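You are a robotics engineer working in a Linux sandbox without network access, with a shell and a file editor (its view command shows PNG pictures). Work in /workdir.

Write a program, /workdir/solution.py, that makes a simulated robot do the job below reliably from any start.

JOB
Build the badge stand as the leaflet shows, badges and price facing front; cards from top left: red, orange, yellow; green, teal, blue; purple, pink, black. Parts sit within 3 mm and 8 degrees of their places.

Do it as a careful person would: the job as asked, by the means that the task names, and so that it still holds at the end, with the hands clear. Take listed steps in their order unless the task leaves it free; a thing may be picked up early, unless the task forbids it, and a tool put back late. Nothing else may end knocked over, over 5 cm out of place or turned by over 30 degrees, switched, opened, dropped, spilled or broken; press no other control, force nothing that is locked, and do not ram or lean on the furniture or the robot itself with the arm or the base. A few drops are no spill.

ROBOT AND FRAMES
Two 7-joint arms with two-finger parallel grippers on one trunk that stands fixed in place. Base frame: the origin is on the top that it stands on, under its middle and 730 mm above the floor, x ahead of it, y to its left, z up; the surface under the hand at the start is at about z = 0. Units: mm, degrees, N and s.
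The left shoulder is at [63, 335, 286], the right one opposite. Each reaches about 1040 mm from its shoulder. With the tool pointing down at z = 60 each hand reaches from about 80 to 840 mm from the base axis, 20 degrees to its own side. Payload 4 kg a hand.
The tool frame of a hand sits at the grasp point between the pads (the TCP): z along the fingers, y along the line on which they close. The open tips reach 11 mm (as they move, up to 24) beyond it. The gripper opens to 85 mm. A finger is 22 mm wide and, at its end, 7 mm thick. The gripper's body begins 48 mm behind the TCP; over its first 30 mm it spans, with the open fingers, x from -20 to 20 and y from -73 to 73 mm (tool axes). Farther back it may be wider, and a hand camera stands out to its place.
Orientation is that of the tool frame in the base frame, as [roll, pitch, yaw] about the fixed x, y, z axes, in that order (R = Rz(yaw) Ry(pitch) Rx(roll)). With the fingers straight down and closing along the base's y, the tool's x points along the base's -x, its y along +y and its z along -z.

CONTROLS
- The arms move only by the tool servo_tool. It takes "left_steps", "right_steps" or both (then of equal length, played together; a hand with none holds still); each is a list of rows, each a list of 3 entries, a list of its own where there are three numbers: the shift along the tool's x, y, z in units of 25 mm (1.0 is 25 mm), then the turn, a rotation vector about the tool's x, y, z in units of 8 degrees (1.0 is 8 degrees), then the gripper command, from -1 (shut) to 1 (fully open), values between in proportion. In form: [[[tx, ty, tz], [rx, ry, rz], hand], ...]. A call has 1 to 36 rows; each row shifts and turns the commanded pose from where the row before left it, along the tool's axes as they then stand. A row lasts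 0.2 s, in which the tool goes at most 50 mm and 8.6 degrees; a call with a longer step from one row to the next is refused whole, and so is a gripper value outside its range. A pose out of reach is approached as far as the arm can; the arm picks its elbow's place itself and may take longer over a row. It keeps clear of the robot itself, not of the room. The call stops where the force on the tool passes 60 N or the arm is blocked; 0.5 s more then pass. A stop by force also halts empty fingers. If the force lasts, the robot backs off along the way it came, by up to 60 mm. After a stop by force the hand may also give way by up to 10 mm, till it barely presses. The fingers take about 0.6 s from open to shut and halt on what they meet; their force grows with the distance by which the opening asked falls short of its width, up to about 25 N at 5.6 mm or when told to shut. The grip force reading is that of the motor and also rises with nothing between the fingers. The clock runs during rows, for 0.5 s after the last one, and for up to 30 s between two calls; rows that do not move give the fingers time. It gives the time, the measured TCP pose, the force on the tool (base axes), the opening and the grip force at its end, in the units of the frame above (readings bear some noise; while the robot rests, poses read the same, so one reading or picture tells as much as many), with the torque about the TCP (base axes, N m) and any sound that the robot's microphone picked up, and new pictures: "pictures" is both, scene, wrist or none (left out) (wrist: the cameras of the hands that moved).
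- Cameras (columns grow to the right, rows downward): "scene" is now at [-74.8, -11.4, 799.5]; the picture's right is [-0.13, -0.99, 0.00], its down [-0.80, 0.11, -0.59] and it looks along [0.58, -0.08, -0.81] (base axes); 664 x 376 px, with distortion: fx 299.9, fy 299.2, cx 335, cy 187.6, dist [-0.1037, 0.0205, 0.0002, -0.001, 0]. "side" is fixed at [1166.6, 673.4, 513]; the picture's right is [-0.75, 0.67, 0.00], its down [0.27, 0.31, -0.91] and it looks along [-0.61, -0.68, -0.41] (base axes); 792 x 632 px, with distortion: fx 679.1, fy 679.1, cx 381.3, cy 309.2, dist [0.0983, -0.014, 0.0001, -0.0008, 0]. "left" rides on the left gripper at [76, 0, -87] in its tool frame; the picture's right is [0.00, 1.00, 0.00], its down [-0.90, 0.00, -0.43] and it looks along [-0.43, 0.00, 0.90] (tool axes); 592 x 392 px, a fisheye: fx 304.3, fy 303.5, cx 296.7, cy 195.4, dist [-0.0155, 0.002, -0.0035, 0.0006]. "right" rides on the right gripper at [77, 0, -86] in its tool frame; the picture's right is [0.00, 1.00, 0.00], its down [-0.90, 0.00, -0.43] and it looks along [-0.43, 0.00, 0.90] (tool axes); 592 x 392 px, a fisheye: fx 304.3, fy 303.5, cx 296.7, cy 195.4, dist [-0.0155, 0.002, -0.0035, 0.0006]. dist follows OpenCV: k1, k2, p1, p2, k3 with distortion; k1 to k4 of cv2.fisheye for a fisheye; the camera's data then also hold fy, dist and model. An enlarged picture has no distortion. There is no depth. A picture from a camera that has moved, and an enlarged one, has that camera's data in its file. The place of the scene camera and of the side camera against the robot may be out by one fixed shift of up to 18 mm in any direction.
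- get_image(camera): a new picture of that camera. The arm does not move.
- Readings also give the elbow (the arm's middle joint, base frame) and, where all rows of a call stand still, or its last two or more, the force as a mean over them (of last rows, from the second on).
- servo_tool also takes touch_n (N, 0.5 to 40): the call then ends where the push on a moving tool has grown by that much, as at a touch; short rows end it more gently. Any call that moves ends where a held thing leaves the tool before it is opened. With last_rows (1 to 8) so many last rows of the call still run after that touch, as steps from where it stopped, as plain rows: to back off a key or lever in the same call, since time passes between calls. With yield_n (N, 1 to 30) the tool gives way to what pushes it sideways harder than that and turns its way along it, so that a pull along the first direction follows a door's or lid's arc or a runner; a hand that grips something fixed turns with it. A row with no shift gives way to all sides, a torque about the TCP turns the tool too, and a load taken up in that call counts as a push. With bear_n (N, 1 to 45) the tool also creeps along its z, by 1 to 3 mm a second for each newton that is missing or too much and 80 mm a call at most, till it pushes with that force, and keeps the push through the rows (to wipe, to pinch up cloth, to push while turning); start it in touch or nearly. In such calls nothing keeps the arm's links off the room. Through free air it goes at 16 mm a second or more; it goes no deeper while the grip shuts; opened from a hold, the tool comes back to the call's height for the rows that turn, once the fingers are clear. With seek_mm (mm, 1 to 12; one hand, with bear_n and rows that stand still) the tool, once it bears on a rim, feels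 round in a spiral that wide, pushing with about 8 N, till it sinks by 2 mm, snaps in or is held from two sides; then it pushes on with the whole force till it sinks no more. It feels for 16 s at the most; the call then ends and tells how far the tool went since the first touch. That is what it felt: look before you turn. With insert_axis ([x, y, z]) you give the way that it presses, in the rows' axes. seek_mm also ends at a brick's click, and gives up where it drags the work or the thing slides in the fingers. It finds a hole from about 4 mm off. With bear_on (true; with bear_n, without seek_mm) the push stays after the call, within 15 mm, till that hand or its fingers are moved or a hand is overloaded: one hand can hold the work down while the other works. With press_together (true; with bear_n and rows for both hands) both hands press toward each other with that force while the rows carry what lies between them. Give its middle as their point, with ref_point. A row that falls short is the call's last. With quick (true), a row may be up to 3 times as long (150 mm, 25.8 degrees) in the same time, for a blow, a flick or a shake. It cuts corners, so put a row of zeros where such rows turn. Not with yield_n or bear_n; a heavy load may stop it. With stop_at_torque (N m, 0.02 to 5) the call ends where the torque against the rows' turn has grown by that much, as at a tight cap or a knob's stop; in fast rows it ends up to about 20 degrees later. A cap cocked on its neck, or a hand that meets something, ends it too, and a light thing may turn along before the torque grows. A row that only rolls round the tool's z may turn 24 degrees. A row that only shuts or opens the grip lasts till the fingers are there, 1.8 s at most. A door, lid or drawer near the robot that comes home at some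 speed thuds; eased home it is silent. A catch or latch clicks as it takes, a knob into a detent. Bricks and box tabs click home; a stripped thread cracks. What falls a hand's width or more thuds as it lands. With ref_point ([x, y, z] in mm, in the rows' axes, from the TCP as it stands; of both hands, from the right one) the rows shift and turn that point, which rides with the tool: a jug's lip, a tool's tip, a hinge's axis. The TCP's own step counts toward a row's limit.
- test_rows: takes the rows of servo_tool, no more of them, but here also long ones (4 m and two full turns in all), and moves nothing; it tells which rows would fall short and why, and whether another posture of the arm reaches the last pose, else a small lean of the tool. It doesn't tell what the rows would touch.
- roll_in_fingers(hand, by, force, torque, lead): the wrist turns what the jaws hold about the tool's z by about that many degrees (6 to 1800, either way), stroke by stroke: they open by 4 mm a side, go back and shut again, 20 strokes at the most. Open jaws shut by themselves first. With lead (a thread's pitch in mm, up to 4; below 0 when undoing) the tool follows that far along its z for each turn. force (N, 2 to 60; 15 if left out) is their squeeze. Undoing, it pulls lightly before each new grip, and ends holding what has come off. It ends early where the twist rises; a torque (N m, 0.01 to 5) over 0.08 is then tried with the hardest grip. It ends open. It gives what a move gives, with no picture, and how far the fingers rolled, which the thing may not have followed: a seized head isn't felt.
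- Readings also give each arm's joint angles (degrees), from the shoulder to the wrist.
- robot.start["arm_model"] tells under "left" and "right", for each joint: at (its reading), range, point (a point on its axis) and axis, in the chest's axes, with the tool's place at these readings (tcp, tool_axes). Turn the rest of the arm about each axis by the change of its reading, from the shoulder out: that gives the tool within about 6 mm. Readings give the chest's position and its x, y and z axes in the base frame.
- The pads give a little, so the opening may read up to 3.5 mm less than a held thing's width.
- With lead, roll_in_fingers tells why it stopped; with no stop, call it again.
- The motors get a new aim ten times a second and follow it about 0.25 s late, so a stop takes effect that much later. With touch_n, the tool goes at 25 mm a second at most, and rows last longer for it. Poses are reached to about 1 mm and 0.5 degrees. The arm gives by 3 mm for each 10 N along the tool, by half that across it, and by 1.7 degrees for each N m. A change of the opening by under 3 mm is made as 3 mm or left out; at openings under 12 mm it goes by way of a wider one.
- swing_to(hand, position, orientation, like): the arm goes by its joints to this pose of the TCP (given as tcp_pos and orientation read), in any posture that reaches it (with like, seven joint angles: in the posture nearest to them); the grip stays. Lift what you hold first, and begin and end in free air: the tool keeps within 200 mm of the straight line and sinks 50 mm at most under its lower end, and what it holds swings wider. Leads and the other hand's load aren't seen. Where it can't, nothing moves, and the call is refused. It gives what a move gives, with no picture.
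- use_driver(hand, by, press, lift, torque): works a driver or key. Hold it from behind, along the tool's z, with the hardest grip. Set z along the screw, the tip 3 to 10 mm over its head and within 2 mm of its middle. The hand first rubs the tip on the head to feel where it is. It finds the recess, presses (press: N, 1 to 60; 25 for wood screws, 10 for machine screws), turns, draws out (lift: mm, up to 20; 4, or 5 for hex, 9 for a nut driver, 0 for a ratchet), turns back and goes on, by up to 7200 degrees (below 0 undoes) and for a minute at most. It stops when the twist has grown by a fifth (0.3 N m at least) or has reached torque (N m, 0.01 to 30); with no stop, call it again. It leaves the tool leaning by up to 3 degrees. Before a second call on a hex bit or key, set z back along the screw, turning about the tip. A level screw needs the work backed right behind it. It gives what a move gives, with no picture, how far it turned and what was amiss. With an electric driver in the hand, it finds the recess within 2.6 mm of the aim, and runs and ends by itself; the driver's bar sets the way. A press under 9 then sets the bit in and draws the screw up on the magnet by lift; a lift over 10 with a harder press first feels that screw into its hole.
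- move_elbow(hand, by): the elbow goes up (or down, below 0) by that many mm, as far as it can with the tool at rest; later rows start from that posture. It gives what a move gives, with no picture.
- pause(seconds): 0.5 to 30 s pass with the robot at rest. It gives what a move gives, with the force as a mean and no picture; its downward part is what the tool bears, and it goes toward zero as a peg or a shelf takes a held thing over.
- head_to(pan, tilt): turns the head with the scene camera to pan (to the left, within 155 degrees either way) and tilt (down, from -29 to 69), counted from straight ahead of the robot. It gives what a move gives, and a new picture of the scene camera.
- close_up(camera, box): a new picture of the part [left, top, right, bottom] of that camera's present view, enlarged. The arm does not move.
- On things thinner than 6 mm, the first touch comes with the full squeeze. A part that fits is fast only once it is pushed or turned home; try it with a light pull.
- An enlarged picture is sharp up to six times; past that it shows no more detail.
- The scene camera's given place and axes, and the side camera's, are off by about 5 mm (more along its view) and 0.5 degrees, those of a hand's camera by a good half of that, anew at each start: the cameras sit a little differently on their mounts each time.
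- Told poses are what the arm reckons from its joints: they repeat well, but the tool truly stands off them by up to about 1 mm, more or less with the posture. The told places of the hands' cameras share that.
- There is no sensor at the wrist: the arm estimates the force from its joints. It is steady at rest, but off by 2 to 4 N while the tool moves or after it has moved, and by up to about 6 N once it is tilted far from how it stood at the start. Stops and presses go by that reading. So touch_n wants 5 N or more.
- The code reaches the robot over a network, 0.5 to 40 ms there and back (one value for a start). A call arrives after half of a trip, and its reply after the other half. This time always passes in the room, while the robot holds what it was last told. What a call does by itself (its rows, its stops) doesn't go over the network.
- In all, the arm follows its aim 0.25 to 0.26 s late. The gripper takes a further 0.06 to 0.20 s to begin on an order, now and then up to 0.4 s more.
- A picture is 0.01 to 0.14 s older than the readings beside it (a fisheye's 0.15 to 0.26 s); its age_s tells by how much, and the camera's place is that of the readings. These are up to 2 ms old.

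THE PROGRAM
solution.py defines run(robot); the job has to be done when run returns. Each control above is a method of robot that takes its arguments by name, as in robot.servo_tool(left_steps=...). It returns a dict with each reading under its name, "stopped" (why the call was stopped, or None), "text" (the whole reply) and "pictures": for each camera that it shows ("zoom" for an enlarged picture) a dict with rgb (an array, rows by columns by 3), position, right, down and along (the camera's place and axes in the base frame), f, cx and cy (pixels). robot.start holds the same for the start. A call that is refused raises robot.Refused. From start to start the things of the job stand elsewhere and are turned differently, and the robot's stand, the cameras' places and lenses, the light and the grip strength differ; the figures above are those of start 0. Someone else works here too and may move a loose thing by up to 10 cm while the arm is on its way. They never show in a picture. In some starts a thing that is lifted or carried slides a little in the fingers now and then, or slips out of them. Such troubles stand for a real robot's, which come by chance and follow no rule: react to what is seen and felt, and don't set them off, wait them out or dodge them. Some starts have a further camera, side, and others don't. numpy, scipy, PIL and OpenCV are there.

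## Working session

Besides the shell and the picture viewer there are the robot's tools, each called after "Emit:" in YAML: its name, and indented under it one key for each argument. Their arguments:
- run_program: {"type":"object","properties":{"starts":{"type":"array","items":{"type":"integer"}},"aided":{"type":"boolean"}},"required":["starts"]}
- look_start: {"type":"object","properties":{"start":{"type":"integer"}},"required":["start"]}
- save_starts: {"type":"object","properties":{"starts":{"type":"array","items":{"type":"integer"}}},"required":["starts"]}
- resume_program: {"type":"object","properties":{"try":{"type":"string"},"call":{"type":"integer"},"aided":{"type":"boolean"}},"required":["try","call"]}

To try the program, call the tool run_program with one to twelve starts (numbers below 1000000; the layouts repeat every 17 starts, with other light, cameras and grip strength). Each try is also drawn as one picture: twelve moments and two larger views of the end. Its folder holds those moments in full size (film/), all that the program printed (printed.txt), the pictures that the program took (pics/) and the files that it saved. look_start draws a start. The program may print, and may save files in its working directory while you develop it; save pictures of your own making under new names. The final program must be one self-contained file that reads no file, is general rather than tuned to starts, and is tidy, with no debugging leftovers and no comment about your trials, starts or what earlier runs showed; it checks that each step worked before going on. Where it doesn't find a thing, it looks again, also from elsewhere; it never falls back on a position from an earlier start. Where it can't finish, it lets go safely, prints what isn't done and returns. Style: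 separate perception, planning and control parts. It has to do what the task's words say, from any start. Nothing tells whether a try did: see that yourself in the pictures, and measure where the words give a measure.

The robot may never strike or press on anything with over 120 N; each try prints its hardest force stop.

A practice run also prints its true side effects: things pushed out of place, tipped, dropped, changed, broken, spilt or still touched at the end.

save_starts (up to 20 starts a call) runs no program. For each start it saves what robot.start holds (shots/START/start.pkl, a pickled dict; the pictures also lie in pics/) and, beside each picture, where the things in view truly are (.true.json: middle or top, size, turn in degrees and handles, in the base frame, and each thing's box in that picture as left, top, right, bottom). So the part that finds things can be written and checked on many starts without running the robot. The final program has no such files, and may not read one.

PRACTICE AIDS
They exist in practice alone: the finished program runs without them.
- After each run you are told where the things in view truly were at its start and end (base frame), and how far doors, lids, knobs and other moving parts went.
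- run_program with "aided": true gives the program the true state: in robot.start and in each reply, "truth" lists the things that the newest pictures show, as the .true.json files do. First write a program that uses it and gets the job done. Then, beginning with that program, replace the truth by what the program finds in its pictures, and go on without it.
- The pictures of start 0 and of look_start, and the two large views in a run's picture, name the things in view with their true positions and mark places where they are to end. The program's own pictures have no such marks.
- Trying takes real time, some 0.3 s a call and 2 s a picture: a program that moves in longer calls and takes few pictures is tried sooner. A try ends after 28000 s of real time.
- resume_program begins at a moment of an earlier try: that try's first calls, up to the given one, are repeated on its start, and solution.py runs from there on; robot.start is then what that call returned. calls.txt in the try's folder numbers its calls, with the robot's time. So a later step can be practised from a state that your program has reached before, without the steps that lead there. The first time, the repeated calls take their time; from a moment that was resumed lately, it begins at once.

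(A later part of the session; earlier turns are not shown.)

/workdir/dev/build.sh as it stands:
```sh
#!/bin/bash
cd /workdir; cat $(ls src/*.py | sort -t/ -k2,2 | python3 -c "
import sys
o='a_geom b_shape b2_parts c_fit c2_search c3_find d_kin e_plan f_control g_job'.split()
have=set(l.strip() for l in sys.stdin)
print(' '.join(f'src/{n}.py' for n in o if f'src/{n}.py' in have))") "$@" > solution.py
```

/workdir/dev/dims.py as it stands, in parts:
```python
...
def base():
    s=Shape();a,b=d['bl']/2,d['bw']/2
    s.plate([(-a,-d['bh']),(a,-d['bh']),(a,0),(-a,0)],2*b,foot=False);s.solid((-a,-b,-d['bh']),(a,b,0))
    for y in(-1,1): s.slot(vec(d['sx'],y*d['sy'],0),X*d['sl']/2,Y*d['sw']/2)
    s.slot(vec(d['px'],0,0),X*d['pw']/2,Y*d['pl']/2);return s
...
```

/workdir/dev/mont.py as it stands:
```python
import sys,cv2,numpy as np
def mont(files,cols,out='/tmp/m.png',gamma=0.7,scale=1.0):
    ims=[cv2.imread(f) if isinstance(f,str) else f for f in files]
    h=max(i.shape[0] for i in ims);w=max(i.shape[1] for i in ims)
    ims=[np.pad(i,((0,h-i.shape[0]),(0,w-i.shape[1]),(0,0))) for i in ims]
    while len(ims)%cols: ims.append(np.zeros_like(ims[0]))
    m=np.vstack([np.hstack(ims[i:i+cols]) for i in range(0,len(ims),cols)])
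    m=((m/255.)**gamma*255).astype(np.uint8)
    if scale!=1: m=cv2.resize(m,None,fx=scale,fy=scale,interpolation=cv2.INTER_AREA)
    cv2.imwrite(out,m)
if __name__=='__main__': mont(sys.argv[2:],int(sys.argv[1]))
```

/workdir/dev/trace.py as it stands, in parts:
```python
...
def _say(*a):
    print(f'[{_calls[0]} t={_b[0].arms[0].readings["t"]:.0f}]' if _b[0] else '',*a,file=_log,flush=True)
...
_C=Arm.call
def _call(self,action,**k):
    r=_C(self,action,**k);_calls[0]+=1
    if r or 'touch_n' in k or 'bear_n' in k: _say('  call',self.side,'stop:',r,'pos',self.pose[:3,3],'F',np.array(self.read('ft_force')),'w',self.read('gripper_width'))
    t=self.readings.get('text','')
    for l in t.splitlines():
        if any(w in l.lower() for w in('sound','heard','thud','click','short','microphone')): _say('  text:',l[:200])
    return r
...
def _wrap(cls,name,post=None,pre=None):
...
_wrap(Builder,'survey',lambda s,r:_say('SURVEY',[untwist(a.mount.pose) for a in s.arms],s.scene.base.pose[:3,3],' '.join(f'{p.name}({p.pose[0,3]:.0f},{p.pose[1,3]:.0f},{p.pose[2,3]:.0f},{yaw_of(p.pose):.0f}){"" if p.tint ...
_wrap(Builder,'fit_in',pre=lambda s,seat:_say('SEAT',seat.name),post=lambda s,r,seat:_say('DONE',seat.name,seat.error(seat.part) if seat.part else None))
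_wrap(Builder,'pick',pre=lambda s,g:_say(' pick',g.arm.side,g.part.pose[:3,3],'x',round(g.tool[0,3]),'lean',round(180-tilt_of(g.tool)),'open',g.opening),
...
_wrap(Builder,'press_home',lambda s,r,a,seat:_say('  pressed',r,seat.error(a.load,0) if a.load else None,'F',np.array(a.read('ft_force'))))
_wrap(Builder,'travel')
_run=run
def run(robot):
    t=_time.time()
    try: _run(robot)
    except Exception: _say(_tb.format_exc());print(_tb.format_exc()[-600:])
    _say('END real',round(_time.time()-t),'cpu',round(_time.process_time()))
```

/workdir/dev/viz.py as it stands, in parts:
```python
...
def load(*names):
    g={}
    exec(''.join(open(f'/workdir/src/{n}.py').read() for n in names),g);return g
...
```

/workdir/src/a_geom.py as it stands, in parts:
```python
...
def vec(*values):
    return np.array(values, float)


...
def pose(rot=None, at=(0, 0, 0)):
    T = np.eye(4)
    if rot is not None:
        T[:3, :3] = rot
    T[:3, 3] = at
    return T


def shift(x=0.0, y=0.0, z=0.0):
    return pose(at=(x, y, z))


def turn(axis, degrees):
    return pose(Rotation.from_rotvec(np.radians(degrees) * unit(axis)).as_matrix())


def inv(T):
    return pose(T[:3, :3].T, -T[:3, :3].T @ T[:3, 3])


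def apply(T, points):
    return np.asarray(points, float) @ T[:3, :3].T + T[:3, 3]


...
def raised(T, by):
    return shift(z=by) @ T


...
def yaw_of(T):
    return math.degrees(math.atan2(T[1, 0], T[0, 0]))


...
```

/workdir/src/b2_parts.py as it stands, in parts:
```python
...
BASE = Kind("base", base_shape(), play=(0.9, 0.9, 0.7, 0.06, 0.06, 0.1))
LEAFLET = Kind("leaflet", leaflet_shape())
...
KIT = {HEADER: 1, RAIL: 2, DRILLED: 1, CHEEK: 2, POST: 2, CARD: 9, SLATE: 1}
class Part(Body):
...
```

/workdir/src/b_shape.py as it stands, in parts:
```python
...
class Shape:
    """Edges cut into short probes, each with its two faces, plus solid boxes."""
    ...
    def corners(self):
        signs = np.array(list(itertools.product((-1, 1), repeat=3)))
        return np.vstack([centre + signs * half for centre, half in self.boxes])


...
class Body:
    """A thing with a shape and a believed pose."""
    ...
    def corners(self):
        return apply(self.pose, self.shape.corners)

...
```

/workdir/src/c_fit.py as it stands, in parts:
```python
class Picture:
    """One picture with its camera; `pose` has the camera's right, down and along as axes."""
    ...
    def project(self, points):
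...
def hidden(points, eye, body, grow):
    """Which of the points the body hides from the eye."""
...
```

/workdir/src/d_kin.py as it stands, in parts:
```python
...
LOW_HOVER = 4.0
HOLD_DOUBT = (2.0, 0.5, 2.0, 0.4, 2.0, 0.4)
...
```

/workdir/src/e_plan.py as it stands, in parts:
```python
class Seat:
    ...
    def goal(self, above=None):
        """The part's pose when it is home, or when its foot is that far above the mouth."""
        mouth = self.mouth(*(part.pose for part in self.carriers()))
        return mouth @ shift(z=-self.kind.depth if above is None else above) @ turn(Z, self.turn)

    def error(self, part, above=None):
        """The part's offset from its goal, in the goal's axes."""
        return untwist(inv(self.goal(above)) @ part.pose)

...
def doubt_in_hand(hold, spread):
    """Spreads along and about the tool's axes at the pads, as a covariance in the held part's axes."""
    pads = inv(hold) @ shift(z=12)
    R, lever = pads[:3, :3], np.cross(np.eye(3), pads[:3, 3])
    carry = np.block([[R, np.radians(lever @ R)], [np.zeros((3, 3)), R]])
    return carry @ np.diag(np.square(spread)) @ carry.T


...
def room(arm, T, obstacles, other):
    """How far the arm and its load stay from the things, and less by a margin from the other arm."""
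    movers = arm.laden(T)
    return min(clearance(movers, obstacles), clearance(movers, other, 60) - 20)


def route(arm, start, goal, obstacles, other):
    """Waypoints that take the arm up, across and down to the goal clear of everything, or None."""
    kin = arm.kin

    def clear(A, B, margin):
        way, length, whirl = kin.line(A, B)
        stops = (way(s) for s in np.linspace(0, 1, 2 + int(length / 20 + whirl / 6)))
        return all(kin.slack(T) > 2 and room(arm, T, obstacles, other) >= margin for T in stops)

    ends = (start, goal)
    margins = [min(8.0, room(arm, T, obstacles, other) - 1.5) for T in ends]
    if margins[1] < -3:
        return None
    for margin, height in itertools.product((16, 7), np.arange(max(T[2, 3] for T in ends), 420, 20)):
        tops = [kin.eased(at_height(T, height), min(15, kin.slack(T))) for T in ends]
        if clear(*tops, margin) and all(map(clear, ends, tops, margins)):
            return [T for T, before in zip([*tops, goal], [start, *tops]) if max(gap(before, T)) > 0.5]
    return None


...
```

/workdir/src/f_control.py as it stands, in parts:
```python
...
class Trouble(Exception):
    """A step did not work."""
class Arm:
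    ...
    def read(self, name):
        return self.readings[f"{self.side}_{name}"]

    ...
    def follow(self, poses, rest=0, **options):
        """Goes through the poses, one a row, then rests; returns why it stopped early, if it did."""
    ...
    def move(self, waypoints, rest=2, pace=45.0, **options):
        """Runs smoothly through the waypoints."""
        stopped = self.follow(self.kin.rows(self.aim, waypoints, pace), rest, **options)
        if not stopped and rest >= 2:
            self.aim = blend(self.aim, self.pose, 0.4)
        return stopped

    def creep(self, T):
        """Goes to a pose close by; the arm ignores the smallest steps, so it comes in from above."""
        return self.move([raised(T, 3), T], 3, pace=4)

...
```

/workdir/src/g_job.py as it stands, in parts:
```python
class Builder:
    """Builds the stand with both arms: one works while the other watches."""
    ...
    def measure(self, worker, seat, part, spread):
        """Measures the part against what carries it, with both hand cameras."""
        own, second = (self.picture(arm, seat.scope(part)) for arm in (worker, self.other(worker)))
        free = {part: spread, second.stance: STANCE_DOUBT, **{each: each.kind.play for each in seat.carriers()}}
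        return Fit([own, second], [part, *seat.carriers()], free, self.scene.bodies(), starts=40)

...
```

```bash
cd /workdir && python3 - <<'E'
p='src/e_plan.py';s=open(p).read()
s=s.replace("    margins = [min(8.0, room(arm, T, obstacles, other) - 1.5) for T in ends]\n","    margins = [min(8.0, free / 2, free - 1.5) for free in (room(arm, T, obstacles, other) for T in ends)]\n")
open(p,'w').write(s)
p='dev/trace.py';s=open(p).read()
s=s.replace("_say('  call',self.side,'stop:',r,","_say('  call',self.side,'stop:',r and r[:60],")
s=s.replace("    r=_C(self,action,**k);_calls[0]+=1\n","    r=_C(self,action,**k);_calls[0]+=1\n")
s=s.replace("_wrap(Builder,'travel')\n","""_wrap(Builder,'travel')
_truth={}
class _Spy:
    def __init__(s,r): s.r=r;s.start=r.start;s.Refused=r.Refused
    def __getattr__(s,n):
        f=getattr(s.r,n)
        def g(**k):
            out=f(**k);_truth['now']=out.get('truth') or _truth.get('now');return out
        return g
def _true_near(p):
    c=p.corners().mean(0);ts=_truth.get('now') or []
    if isinstance(ts,dict): ts=[t for v in ts.values() for t in (v['things'] if isinstance(v,dict) else v)]
    ts=[t for t in ts if 'centre' in t]
    if not ts: return ''
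    t=min(ts,key=lambda t:np.linalg.norm(c-t['centre']));return f"TRUE {t['name']} {t['centre']} yaw {t['yaw']} tilt {t['tilt']} z {t.get('foot_top_z')}"
""")
s=s.replace("seat.error(seat.part) if seat.part else None))","seat.error(seat.part) if seat.part else None,_true_near(seat.part) if seat.part else ''))")
s=s.replace("try: _run(robot)","try: _run(_Spy(robot))")
open(p,'w').write(s)
E
cat > dev/x_cheek.py <<'E'

def _attempt(self,arm,seat,how):
    part=arm.load;back=inv(arm.hold);rng=np.random.default_rng(_calls[0])
    start=seat.error(part,0)[2]
    def at(h,y=0,pitch=0): return seat.goal(h)@shift(-70+abs(pitch)*.5,y,0)@turn(Y,-pitch)@shift(70)@back
    if how=='plain':
        arm.follow([at(h) for h in np.arange(start-1.5,-6,-1.5)],1,touch_n=6)
    elif how=='zig':
        hs=np.arange(0.6,-3.5,-0.25);ys=np.resize([0,1.2,0,-1.2],len(hs))
        arm.follow([at(2)]+[at(h,y) for h,y in zip(hs,ys)]+[at(-4.5),at(-6)],1,touch_n=9)
    elif how=='pitchzig':
        hs=np.arange(0.6,-3.5,-0.25);ys=np.resize([0,1.2,0,-1.2],len(hs))
        arm.follow([at(3,0,.7),at(2,0,1.2)]+[at(h,y,1.2) for h,y in zip(hs,ys)]+[at(-4.5,0,.6),at(-6)],1,touch_n=9)
    elif how=='roll':
        def ro(h,y,r): return seat.goal(h)@shift(0,y,0)@turn(X,r)@back
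        # the -y edge is the low one: come down on the +y side and slide to the -y wall
        arm.follow([ro(3,1,3),ro(1.5,1.3,6),ro(0.2,1.3,6),ro(-1,1.3,6),ro(-1.2,0.2,6),ro(-1.3,-.9,6),ro(-1.5,-.8,4),ro(-1.8,-.7,2),ro(-2.5,-.5,0),ro(-4,0,0),ro(-6,0,0)],1,touch_n=9)
    elif how=='seek':
        arm.follow([at(2.5),at(1)],0)
        axis=(inv(arm.pose)@seat.goal())[:3,:3]@-Z
        arm.follow([],3,bear_n=6,seek_mm=2,insert_axis=axis.tolist());_say(arm.readings['text'][:400].replace('\n',' '))
    e=seat.error(part,0);_say('RESULT',how,'IN' if e[2]<-3.5 else 'MISS',e,'t')
def _press(self,arm,seat):
    part=arm.load
    for i in range(15):
        how=['plain','zig','pitchzig','roll','seek'][i%5]
        _attempt(self,arm,seat,how)
        e=seat.error(part,0)
        arm.move([raised(arm.pose,2-e[2])],0,pace=3)
        arm.move([seat.goal(LOW_HOVER)@inv(arm.hold)],3,pace=3)
        self.measure(arm,seat,part,doubt_in_hand(arm.hold,np.array(HOLD_DOUBT)*vec(.5,1,.5,1,.5,1)));arm.hold=inv(arm.pose)@part.pose
        _say('  base',self.scene.base.pose[:3,3],yaw_of(self.scene.base.pose))
        arm.creep(seat.goal(LOW_HOVER)@inv(arm.hold))
    raise Trouble('experiment over')
Builder.press_home=_press
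E
dev/build.sh dev/trace.py dev/x_cheek.py
```

```text
(no output)
```

Emit:
run_program:
  starts: [0,1,4,15]
  aided: true

```text
start 0: the program ran to its end; ended at 324 s after 151 calls; force stops 0; side effects: wb cheek0 is still touched; picture: runs/009_start0/film.png
truly, at the start (base frame, mm): stepped cheek middle [725.0, -45.0, 57.0], turned 90.0 degrees; stepped cheek middle [725.0, 125.0, 57.0], turned 90.0 degrees; plain rail middle [575.0, -157.0, 20.0], turned 180.0 degrees; plain rail middle [575.0, -267.0, 20.0], turned 180.0 degrees; drilled rail middle [575.0, -212.0, 20.0], turned 180.0 degrees; dowel post middle [725.0, 255.0, 61.0], turned 90.0 degrees; dowel post middle [725.0, 325.0, 61.0], turned 90.0 degrees; header sign middle [575.0, -322.0, 30.0], turned 180.0 degrees; price slate middle [660.0, 320.0, 25.0], turned 90.0 degrees; red badge card middle [563.0, 220.0, 44.0], turned 90.0 degrees; orange badge card middle [663.0, 220.0, 44.0], turned 90.0 degrees; yellow badge card middle [463.0, 320.0, 44.0], turned 90.0 degrees; green badge card middle [613.0, 220.0, 44.0], turned 90.0 degrees; teal badge card middle [513.0, 220.0, 44.0], turned 90.0 degrees; blue badge card middle [513.0, 320.0, 44.0], turned 90.0 degrees; purple badge card middle [463.0, 220.0, 44.0], turned 90.0 degrees
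truly, at the end (base frame, mm): stepped cheek middle [561.0, -84.0, 79.0], turned -180.0 degrees; stepped cheek middle [725.0, 125.0, 57.0], turned 90.0 degrees; plain rail middle [575.0, -157.0, 20.0], turned 180.0 degrees; plain rail middle [575.0, -267.0, 20.0], turned 180.0 degrees; drilled rail middle [575.0, -212.0, 20.0], turned 180.0 degrees; dowel post middle [725.0, 255.0, 61.0], turned 90.0 degrees; dowel post middle [725.0, 325.0, 61.0], turned 90.0 degrees; header sign middle [575.0, -322.0, 30.0], turned 180.0 degrees; price slate middle [660.0, 320.0, 25.0], turned 90.0 degrees; red badge card middle [564.0, 220.0, 44.0], turned 90.0 degrees; orange badge card middle [664.0, 220.0, 44.0], turned 90.0 degrees; yellow badge card middle [464.0, 320.0, 44.0], turned 90.0 degrees; green badge card middle [614.0, 220.0, 44.0], turned 90.0 degrees; teal badge card middle [514.0, 220.0, 44.0], turned 90.0 degrees; blue badge card middle [514.0, 320.0, 44.0], turned 90.0 degrees; purple badge card middle [464.0, 220.0, 44.0], turned 90.0 degrees
experiment over

start 1: the program ran to its end; ended at 138 s after 46 calls; force stops 0; side effects: none; picture: runs/009_start1/film.png
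truly, at the start (base frame, mm): stepped cheek middle [725.0, -45.0, 57.0], turned 90.0 degrees; stepped cheek middle [725.0, 125.0, 57.0], turned 90.0 degrees; plain rail middle [575.0, -157.0, 20.0], turned 180.0 degrees; plain rail middle [575.0, -267.0, 20.0], turned 180.0 degrees; drilled rail middle [575.0, -212.0, 20.0], turned 180.0 degrees; dowel post middle [725.0, 255.0, 61.0], turned 90.0 degrees; dowel post middle [725.0, 325.0, 61.0], turned 90.0 degrees; header sign middle [575.0, -322.0, 30.0], turned 180.0 degrees; price slate middle [660.0, 320.0, 25.0], turned 90.0 degrees; red badge card middle [563.0, 220.0, 44.0], turned 90.0 degrees; orange badge card middle [663.0, 220.0, 44.0], turned 90.0 degrees; yellow badge card middle [463.0, 320.0, 44.0], turned 90.0 degrees; green badge card middle [613.0, 220.0, 44.0], turned 90.0 degrees; teal badge card middle [513.0, 220.0, 44.0], turned 90.0 degrees; blue badge card middle [513.0, 320.0, 44.0], turned 90.0 degrees; purple badge card middle [463.0, 220.0, 44.0], turned 90.0 degrees
truly, at the end (base frame, mm): stepped cheek middle [725.0, -45.0, 57.0], turned 90.0 degrees; stepped cheek middle [725.0, 125.0, 57.0], turned 90.0 degrees; plain rail middle [575.0, -157.0, 20.0], turned 180.0 degrees; plain rail middle [575.0, -267.0, 20.0], turned 180.0 degrees; drilled rail middle [575.0, -212.0, 20.0], turned 180.0 degrees; dowel post middle [725.0, 255.0, 61.0], turned 90.0 degrees; dowel post middle [725.0, 325.0, 61.0], turned 90.0 degrees; header sign middle [575.0, -322.0, 30.0], turned 180.0 degrees; price slate middle [660.0, 320.0, 25.0], turned 90.0 degrees; red badge card middle [563.0, 220.0, 44.0], turned 90.0 degrees; orange badge card middle [663.0, 220.0, 44.0], turned 90.0 degrees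; yellow badge card middle [463.0, 320.0, 44.0], turned 90.0 degrees; green badge card middle [613.0, 220.0, 44.0], turned 90.0 degrees; teal badge card middle [513.0, 220.0, 44.0], turned 90.0 degrees; blue badge card middle [513.0, 320.0, 44.0], turned 90.0 degrees; purple badge card middle [463.0, 220.0, 44.0], turned 90.0 degrees
 in run
    try: _run(_Spy(robot))
         ~~~~^^^^^^^^^^^^^
  File "solution.py", line 1545, in run
    builder.survey()
    ~~~~~~~~~~~~~~^^
  File "solution.py", line 1600, in w
    try: r=f(self,*a,**k)
           ~^^^^^^^^^^^^^
  File "solution.py", line 1426, in survey
    self.scene.name_cards()
    ~~~~~~~~~~~~~~~~~~~~~^^
  File "solution.py", line 912, in name_cards
    seen, known = np.log([card.tint + 0.1 for card in cards]), np.log(np.array([*CARD_TINTS.values()]) + 0.1)
                          ~~~~~~~~~~^~~~~
TypeError: unsupported operand type(s) for +: 'NoneType' and 'float'

start 4: the program ran to its end; ended at 136 s after 45 calls; force stops 0; side effects: none; picture: runs/009_start4/film.png
truly, at the start (base frame, mm): stepped cheek middle [725.0, -45.0, 57.0], turned 90.0 degrees; stepped cheek middle [725.0, 125.0, 57.0], turned 90.0 degrees; plain rail middle [575.0, -157.0, 20.0], turned 180.0 degrees; plain rail middle [575.0, -267.0, 20.0], turned 180.0 degrees; drilled rail middle [575.0, -212.0, 20.0], turned 180.0 degrees; dowel post middle [725.0, 255.0, 61.0], turned 90.0 degrees; dowel post middle [725.0, 325.0, 61.0], turned 90.0 degrees; header sign middle [639.0, -325.0, 30.0], turned 7.0 degrees; price slate middle [660.0, 320.0, 25.0], turned 90.0 degrees; red badge card middle [563.0, 220.0, 44.0], turned 90.0 degrees; orange badge card middle [663.0, 220.0, 44.0], turned 90.0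 degrees; yellow badge card middle [463.0, 320.0, 44.0], turned 90.0 degrees; green badge card middle [613.0, 220.0, 44.0], turned 90.0 degrees; teal badge card middle [513.0, 220.0, 44.0], turned 90.0 degrees; blue badge card middle [513.0, 320.0, 44.0], turned 90.0 degrees; purple badge card middle [463.0, 220.0, 44.0], turned 90.0 degrees
truly, at the end (base frame, mm): stepped cheek middle [725.0, -45.0, 57.0], turned 90.0 degrees; stepped cheek middle [725.0, 125.0, 57.0], turned 90.0 degrees; plain rail middle [575.0, -157.0, 20.0], turned 180.0 degrees; plain rail middle [575.0, -267.0, 20.0], turned 180.0 degrees; drilled rail middle [575.0, -212.0, 20.0], turned 180.0 degrees; dowel post middle [725.0, 255.0, 61.0], turned 90.0 degrees; dowel post middle [725.0, 325.0, 61.0], turned 90.0 degrees; header sign middle [639.0, -325.0, 30.0], turned 7.0 degrees; price slate middle [660.0, 320.0, 25.0], turned 90.0 degrees; red badge card middle [563.0, 220.0, 44.0], turned 90.0 degrees; orange badge card middle [663.0, 220.0, 44.0], turned 90.0 degrees; yellow badge card middle [463.0, 320.0, 44.0], turned 90.0 degrees; green badge card middle [613.0, 220.0, 44.0], turned 90.0 degrees; teal badge card middle [513.0, 220.0, 44.0], turned 90.0 degrees; blue badge card middle [513.0, 320.0, 44.0], turned 90.0 degrees; purple badge card middle [463.0, 220.0, 44.0], turned 90.0 degrees
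 in run
    try: _run(_Spy(robot))
         ~~~~^^^^^^^^^^^^^
  File "solution.py", line 1545, in run
    builder.survey()
    ~~~~~~~~~~~~~~^^
  File "solution.py", line 1600, in w
    try: r=f(self,*a,**k)
           ~^^^^^^^^^^^^^
  File "solution.py", line 1426, in survey
    self.scene.name_cards()
    ~~~~~~~~~~~~~~~~~~~~~^^
  File "solution.py", line 912, in name_cards
    seen, known = np.log([card.tint + 0.1 for card in cards]), np.log(np.array([*CARD_TINTS.values()]) + 0.1)
                          ~~~~~~~~~~^~~~~
TypeError: unsupported operand type(s) for +: 'NoneType' and 'float'

start 15: the program ran to its end; ended at 297 s after 148 calls; force stops 0; side effects: wb cheek0 is still touched; picture: runs/009_start15/film.png
truly, at the start (base frame, mm): stepped cheek middle [775.0, -45.0, 57.0], turned 90.0 degrees; stepped cheek middle [775.0, 125.0, 57.0], turned 90.0 degrees; plain rail middle [710.0, -366.0, 11.0], turned 0.0 degrees; plain rail middle [625.0, -267.0, 20.0], turned 180.0 degrees; drilled rail middle [625.0, -212.0, 20.0], turned 180.0 degrees; dowel post middle [775.0, 255.0, 61.0], turned 90.0 degrees; dowel post middle [775.0, 325.0, 61.0], turned 90.0 degrees; header sign middle [625.0, -322.0, 30.0], turned 180.0 degrees; price slate middle [710.0, 320.0, 25.0], turned 90.0 degrees; red badge card middle [613.0, 220.0, 44.0], turned 90.0 degrees; orange badge card middle [713.0, 220.0, 44.0], turned 90.0 degrees; yellow badge card middle [513.0, 320.0, 44.0], turned 90.0 degrees; green badge card middle [663.0, 220.0, 44.0], turned 90.0 degrees; teal badge card middle [563.0, 220.0, 44.0], turned 90.0 degrees; blue badge card middle [563.0, 320.0, 44.0], turned 90.0 degrees; purple badge card middle [513.0, 220.0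, 44.0], turned 90.0 degrees
truly, at the end (base frame, mm): stepped cheek middle [610.0, -83.0, 80.0], turned -180.0 degrees; stepped cheek middle [775.0, 125.0, 57.0], turned 90.0 degrees; plain rail middle [710.0, -366.0, 11.0], turned 0.0 degrees; plain rail middle [625.0, -267.0, 20.0], turned -180.0 degrees; drilled rail middle [625.0, -212.0, 20.0], turned -180.0 degrees; dowel post middle [775.0, 255.0, 61.0], turned 90.0 degrees; dowel post middle [775.0, 325.0, 61.0], turned 90.0 degrees; header sign middle [625.0, -322.0, 30.0], turned -180.0 degrees; price slate middle [710.0, 320.0, 25.0], turned 90.0 degrees; red badge card middle [614.0, 220.0, 44.0], turned 90.0 degrees; orange badge card middle [714.0, 220.0, 44.0], turned 90.0 degrees; yellow badge card middle [514.0, 320.0, 44.0], turned 90.0 degrees; green badge card middle [664.0, 220.0, 44.0], turned 90.0 degrees; teal badge card middle [564.0, 220.0, 44.0], turned 90.0 degrees; blue badge card middle [564.0, 320.0, 44.0], turned 90.0 degrees; purple badge card middle [514.0, 220.0, 44.0], turned 90.0 degrees
experiment over
```

```bash
cd /workdir; for s in 0 15; do echo == $s; grep -E "RESULT|base \[|pick|END|text" runs/009_start$s/trace.txt | cut -c1-150; done; grep -A0 -E "seek|felt" runs/009_start0/trace.txt | cut -c1-420 | head -3; for s in 1 4; do cut -c1-150 runs/009_start$s/trace.txt | head -20; done
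```

```text
== 0
[46 t=141]  pick right [724.14 -43.33   9.05] x -36 lean 15 open 21.0
[59 t=164] RESULT plain IN [-0.21  0.07 -5.63 -0.03 -0.14  0.08] t
[63 t=166]   base [568.    15.9   27.98] 0.1151491613601234
[65 t=173] RESULT zig IN [ 0.4   0.1  -5.83  0.21  0.23 -0.  ] t
[69 t=175]   base [567.8   15.88  28.04] 0.1098468566234114
[71 t=182] RESULT pitchzig MISS [-0.36 -0.12 -3.04  0.2  -0.12 -0.04] t
[75 t=184]   base [567.66  16.1   27.79] 0.09970848820090394
[77 t=189] RESULT roll IN [ 0.64  0.38 -5.4   0.18  0.06  0.08] t
[81 t=191]   base [567.48  15.83  27.85] 0.08720268265955525
[84 t=212] RESULT seek IN [  0.91  -0.37 -11.41  -0.14   0.03   0.37] t
[88 t=215]   base [567.98  16.35  27.63] 0.07502364652342747
[90 t=218] RESULT plain IN [ 0.3   0.04 -6.43  0.25 -0.06 -0.  ] t
[94 t=220]   base [567.7   15.99  27.71] 0.07548566281013518
[96 t=227] RESULT zig IN [ 0.95 -0.5  -5.6  -0.3  -0.13 -0.08] t
[100 t=229]   base [568.15  16.52  28.17] 0.07296625113761226
[102 t=236] RESULT pitchzig IN [-0.48  0.21 -3.54 -0.1   0.19 -0.11] t
[106 t=238]   base [567.79  16.22  28.  ] 0.1065309555754375
[108 t=243] RESULT roll IN [ 0.56 -0.01 -5.61  0.05  0.08 -0.08] t
[112 t=245]   base [567.75  16.14  27.79] 0.08582369987684839
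[115 t=266] RESULT seek IN [  1.14   0.15 -11.68   0.41  -0.06  -0.66] t
[119 t=269]   base [567.71  16.33  27.59] 0.07189154736213584
[121 t=272] RESULT plain MISS [ 1.2  -0.77  0.41 -0.29 -0.15  0.59] t
[125 t=274]   base [567.82  16.06  27.78] 0.10280994754805438
[127 t=280] RESULT zig IN [-0.03 -0.47 -5.38 -0.19  0.02 -0.07] t
[131 t=283]   base [568.26  16.58  28.15] 0.09723447811963501
[133 t=289] RESULT pitchzig IN [ 0.69  0.1  -5.88  0.15 -0.1  -0.15] t
[137 t=292]   base [567.83  16.25  27.91] 0.10591075831134616
[139 t=296] RESULT roll IN [ 0.44  0.27 -6.1   0.03  0.09  0.07] t
[143 t=299]   base [567.77  16.12  27.69] 0.09855209160382146
[146 t=319] RESULT seek IN [  0.31  -0.17 -11.76   0.18   0.22   0.14] t
[150 t=322]   base [567.91  16.4   27.67] 0.0857728734344525
[151 t=324] END real 642 cpu 43
== 15
[41 t=131]  pick left [776.01 -43.98   9.  ] x -64 lean 45 open 21.0
[56 t=161] RESULT plain IN [-0.03  0.36 -5.49  0.16 -0.17  0.23] t
[60 t=164]   base [618.47  15.09  28.65] 0.02978740096670585
[62 t=170] RESULT zig IN [-0.4  -0.36 -6.81 -0.05  0.01 -0.08] t
[66 t=172]   base [618.47  15.06  28.47] 0.04445938686560324
[68 t=179] RESULT pitchzig IN [-0.18 -0.48 -6.61 -0.11 -0.01 -0.05] t
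[72 t=181]   base [618.36  15.02  28.52] 0.047015501113429274
[74 t=186] RESULT roll IN [-0.19  0.04 -6.9   0.03  0.19  0.02] t
[78 t=188]   base [618.61  15.11  28.48] 0.05281816291619523
[81 t=209] RESULT seek IN [  1.32  -0.62 -10.84   0.08  -0.27  -0.43] t
[85 t=212]   base [618.86  14.83  28.85] 0.05025276082454871
[87 t=215] RESULT plain IN [ 0.37 -0.19 -5.98  0.27 -0.15 -0.04] t
[91 t=218]   base [618.62  14.96  28.75] 0.061617953060256817
[93 t=224] RESULT zig IN [-0.03 -0.18 -7.37 -0.14 -0.04  0.03] t
[97 t=226]   base [618.59  15.02  28.74] 0.06018196925996547
[99 t=233] RESULT pitchzig IN [-0.22  0.54 -6.99  0.01  0.01  0.11] t
[103 t=236]   base [618.53  15.07  28.6 ] 0.06374160383104105
[105 t=240] RESULT roll IN [-0.66 -0.11 -7.    0.16  0.14 -0.23] t
[109 t=242]   base [618.78  14.9   28.7 ] 0.056065370311419144
[112 t=250] RESULT seek IN [  0.98  -0.43 -10.72  -1.8   -0.04   0.1 ] t
[116 t=253]   base [618.72  15.04  28.74] 0.058717423784947174
[118 t=257] RESULT plain IN [ 0.3   0.02 -5.67  0.08 -0.14  0.02] t
[122 t=259]   base [618.67  15.17  28.68] 0.06282756895531813
[124 t=266] RESULT zig IN [-0.49  0.25 -6.98  0.11  0.38  0.01] t
[128 t=268]   base [618.6   15.1   28.46] 0.07618317188112943
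[130 t=274] RESULT pitchzig IN [ 0.76 -0.53 -6.1  -0.32 -0.2  -0.01] t
[134 t=277]   base [618.81  14.94  28.74] 0.07346216645829781
[136 t=282] RESULT roll IN [-0.62 -0.3  -6.68  0.16  0.14 -0.19] t
[140 t=284]   base [618.56  15.24  28.59] 0.07166471275148976
[143 t=292] RESULT seek IN [ 0.59  0.31 -9.97 -1.45 -0.59  0.26] t
[147 t=295]   base [618.94  15.17  28.71] 0.09243243312768372
[148 t=297] END real 517 cpu 43
[84 t=212] RESULT seek IN [  0.91  -0.37 -11.41  -0.14   0.03   0.37] t
--
[115 t=266] RESULT seek IN [  1.14   0.15 -11.68   0.41  -0.06  -0.66] t
[38 t=133]   fit1 card s=0.86/41 x=0.89 d=[ 0.01 -0.3  -0.02  0.53  0.03 -2.08]
[38 t=133]   fit2 card s=0.94/34 x=0.94 d=[ 0.2   0.27 -0.01  0.26 -0.05  0.51]
[38 t=133]   fit3 card s=0.83/42 x=0.79 d=[ 0.08  0.65 -0.01  0.35 -0.01  0.13]
[38 t=133]   fit4 card s=0.88/17 x=0.88 d=[-0.03  0.69  0.02 -0.47  0.02 -0.51]
[38 t=133]   fit5 card s=0.85/43 x=0.89 d=[ 0.32  1.04  0.12  0.9  -0.03  0.62]
[38 t=133]   fit6 card s=0.71/6 x=0.71 d=[-0.15  0.04 -0.   -0.01 -0.    0.02]
[38 t=133]   fit7 card s=0.89/22 x=0.82 d=[-0.17  0.23  0.13  0.33  0.04  0.01]
[38 t=133]   fit8 card s=0.85/20 x=0.80 d=[-0.45 -0.57 -0.21  0.91  0.01 -0.04]
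[38 t=133]   fit9 card s=0.74/32 x=0.69 d=[ 2.81  0.76 -0.09  0.52 -0.04 -0.23]
[40 t=135]   fit10 card s=0.93/17 x=0.93 d=[-0.02  0.25  0.   -0.12 -0.01 -0.18]
[40 t=135]   fit11 card s=0.89/43 x=0.91 d=[-0.04  0.16  0.07  0.27  0.01 -0.  ]
[40 t=135]   fit12 card s=0.79/17 x=0.79 d=[ 0.14  0.13  0.02 -0.09 -0.04  0.01]
[41 t=135]   fit13 card s=0.94/17 x=0.94 d=[-0.02  0.16  0.01 -0.05 -0.01 -0.11]
[41 t=135]   fit14 card s=0.89/42 x=0.92 d=[-0.01  0.18  0.02  0.12  0.01  0.15]
[41 t=135]   fit15 card s=0.79/17 x=0.79 d=[ 0.05  0.12  0.02 -0.05 -0.04 -0.  ]
[42 t=135]   fit16 card s=0.94/17 x=0.94 d=[-0.02  0.08  0.    0.02 -0.01 -0.05]
[42 t=135]   fit17 card s=0.86/42 x=0.92 d=[-0.03  0.02  0.01  0.08  0.03  0.02]
[42 t=135]   fit18 card s=0.81/17 x=0.81 d=[ 0.03  0.07  0.02 -0.01 -0.03 -0.03]
[44 t=137]   fit19 card s=0.94/18 x=0.94 d=[-0.18  0.05  0.    0.04 -0.01 -0.04]
[44 t=137]   fit20 card s=0.87/42 x=0.92 d=[-0.25  0.04 -0.   -0.    0.02 -0.03]
[38 t=132]   fit1 card s=0.76/42 x=0.83 d=[-0.47  0.98 -0.06 -1.24  0.01  0.55]
[38 t=132]   fit2 card s=0.84/43 x=0.85 d=[ 0.18  0.12  0.    0.33  0.02 -1.44]
[38 t=132]   fit3 card s=0.93/34 x=0.92 d=[ 0.7   0.46  0.01  0.41 -0.04 -0.82]
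[38 t=132]   fit4 card s=0.84/13 x=0.84 d=[ 0.33  0.55  0.01 -0.34  0.01 -0.34]
[38 t=132]   fit5 card s=0.69/43 x=0.62 d=[ 0.17  1.65 -0.03  0.9  -0.13  0.16]
[38 t=132]   fit6 card s=0.82/25 x=0.73 d=[ 1.04  0.45 -0.08  0.13 -0.03 -0.67]
[38 t=132]   fit7 card s=0.80/13 x=0.80 d=[ 0.06  0.15  0.02 -0.12 -0.03  0.03]
[38 t=132]   fit8 card s=0.87/34 x=0.83 d=[-0.04  0.54  0.05  0.29 -0.04  0.4 ]
[38 t=132]   fit9 card s=0.84/32 x=0.85 d=[ 0.27  0.17  0.03 -0.08 -0.03  0.17]
[38 t=132]   fit10 price  s=0.64/38 x=0.67 d=[-0.27 -0.38 -0.08  0.9   0.02  0.44]
[40 t=134]   fit11 card s=0.76/42 x=0.87 d=[ 0.55 -0.33  0.22 -0.01  0.04  0.64]
[40 t=134]   fit12 card s=0.87/13 x=0.87 d=[-0.26  0.29  0.01 -0.14 -0.01 -0.18]
[40 t=134]   fit13 card s=0.81/13 x=0.81 d=[-0.13  0.05  0.02 -0.04 -0.03 -0.05]
[40 t=134]   fit14 price  s=0.66/38 x=0.79 d=[-0.16  0.28  0.01  0.79  0.02  0.01]
[42 t=135]   fit15 card s=0.80/42 x=0.92 d=[ 0.2   0.03  0.17 -0.07  0.02 -0.09]
[42 t=135]   fit16 card s=0.88/13 x=0.88 d=[ 0.22  0.16 -0.01 -0.07 -0.01 -0.16]
[42 t=135]   fit17 card s=0.80/13 x=0.80 d=[ 0.23  0.03  0.01 -0.04 -0.02 -0.01]
[42 t=135]   fit18 price  s=0.67/34 x=0.76 d=[ 0.13  0.44  0.04  0.73  0.02 -0.04]
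[43 t=135]   fit19 card s=0.81/42 x=0.90 d=[ 0.04 -0.02  0.16  0.    0.04 -0.05]
[43 t=135]   fit20 card s=0.90/13 x=0.90 d=[ 0.03  0.13 -0.   -0.05 -0.01 -0.12]
```

```bash
cd /workdir && python3 dev/mont.py 3 runs/009_start1/f006.jpg runs/009_start1/f010.jpg runs/009_start1/f012.jpg runs/009_start4/f004.jpg runs/009_start4/f013.jpg runs/009_start4/f014.jpg; grep SURVEY runs/009_start{0,15}/trace.txt | cut -c1-1500
```

```text
runs/009_start0/trace.txt:[45 t=134] SURVEY [array([-1.13, -1.08,  0.41, -0.21, -0.15, -0.25]), array([-4.2 ,  4.19,  6.91,  0.2 ,  0.02, -0.16])] [568.43  15.92  29.02] header(575,-320,10,0) drilled rail(575,-211,9,0) plain rail(575,-266,9,0) plain rail(575,-155,10,0) cheek(724,-43,9,-90) cheek(724,127,9,-90) dowel(724,326,9,-0) dowel(723,256,9,0) red card(558,220,9,91)[0.89 0.34 0.34] orange card(659,220,10,90)[1.04 0.59 0.3 ] green card(609,220,10,90)[0.41 0.66 0.45] pink card(560,320,9,89)[1.14 0.77 0.96] black card(609,320,9,90)[0.26 0.26 0.29] teal card(508,220,9,90)[0.3  0.65 0.72] purple card(458,220,9,90)[0.56 0.41 0.77] blue card(510,320,9,90)[0.36 0.53 0.94] yellow card(459,320,9,90)[1.2  1.03 0.38] price slate(633,-336,9,180)
runs/009_start15/trace.txt:[40 t=126] SURVEY [array([ 2.3 , -1.45,  1.04, -0.07,  0.13,  0.13]), array([ 1.31, -1.67,  3.74,  0.07,  0.04,  0.2 ])] [619.82  15.47  29.02] header(626,-321,10,0) plain rail(711,-365,0,0) drilled rail(626,-212,9,-0) plain rail(626,-267,9,0) cheek(776,-44,9,-90) cheek(776,126,9,-90) dowel(776,326,9,-0) dowel(776,256,9,-0) purple card(508,219,9,91)[0.57 0.43 0.79] red card(612,220,10,90)[0.93 0.36 0.37] teal card(560,220,9,90)[0.32 0.69 0.77] orange card(710,220,10,90)[1.06 0.62 0.33] pink card(611,320,10,-91)[0.94 0.71 0.88] yellow card(512,320,9,90)[1.25 1.09 0.42] black card(661,320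,9,90)[0.25 0.26 0.29] green card(661,220,10,90)[0.44 0.72 0.5 ] blue card(560,320,9,91)[0.37 0.56 0.98] price slate(708,322,8,90)[56.55 53.96 48.72]
```

View /tmp/m.png

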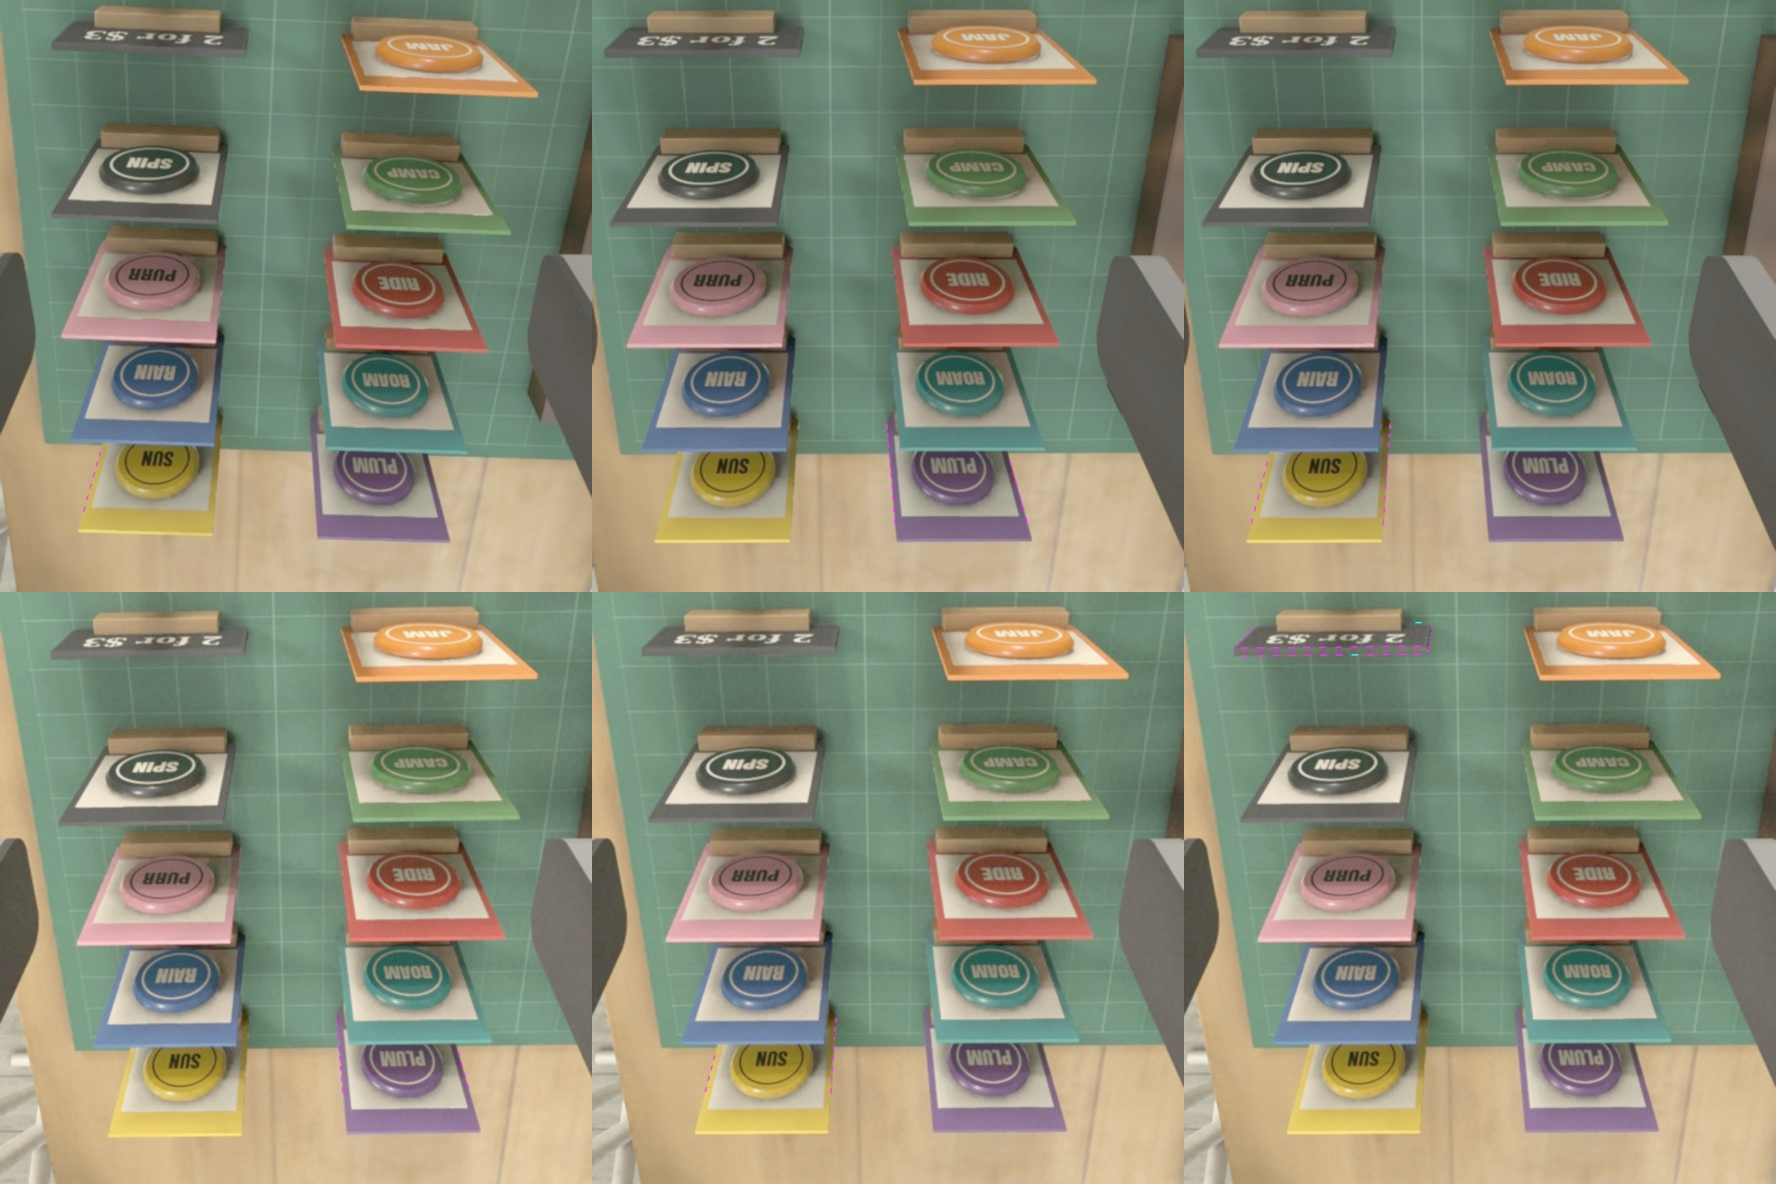

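```bash
cd /workdir && cat > dev/refit.py <<'E'
import pickle,sys,numpy as np
sys.path.insert(0,'/workdir/dev');from viz import *
g=load(*'a_geom b_shape b2_parts c_fit c2_search c3_find d_kin e_plan f_control g_job'.split());globals().update(g)
np.set_printoptions(suppress=True,precision=2,linewidth=200)
KINDS={k.name:k for k in (*KIT,BASE,LEAFLET)}
def boxed(name,boxes,at):
    s=Shape();s.boxes=boxes;return Body(name,s,at)
def reload(f):
    st=pickle.load(open(f,'rb'));pics=[];free={}
    for p,sp in zip(st['pics'],st['stances']):
        q=Picture(p['data'],Body('m',None,p['mount']),[boxed('screen',b,T) for b,T in p['screens']]);q.stance.pose=p['stance'];pics.append(q)
        if sp is not None: free[q.stance]=sp
    bodies=[]
    for n,T,sp in st['bodies']:
        b=Part(KINDS[n],T);bodies.append(b)
        if sp is not None: free[b]=sp
    others=[boxed(n,b,T) for n,T,b in st['others']]
    return pics,bodies,free,others
E
python3 - <<'E'
import sys;sys.path.insert(0,'/workdir/dev')
from refit import *
pics,bodies,free,others=reload('/workdir/runs/009_start1/f010.pkl')
p=pics[0];c=bodies[0];pts=apply(c.pose,[[0,0.75,70],[20,0.75,70],[0,-.75,65]])
print(p.pose[:3,3],p.project(pts),p.size)
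for i,o in enumerate(others+p.screens):
    h=hidden(pts,p.pose[:3,3],o,.6)
    if h.any():
        print(o.name,i-len(others),o.pose[:3,3],h)
        for b in o.shape.boxes:
            if hidden(pts,p.pose[:3,3],boxed('',[b],o.pose),.6).any(): print(b)
E
```

```text
[735.11 271.41 292.47] [[371.6  541.08]
 [323.43 541.08]
 [369.93 527.95]] [592. 592.]
screen 0 [662.1 270.  201.2] [ True  True False]
(array([  0.,   0., -74.]), array([20., 42., 26.]))
```

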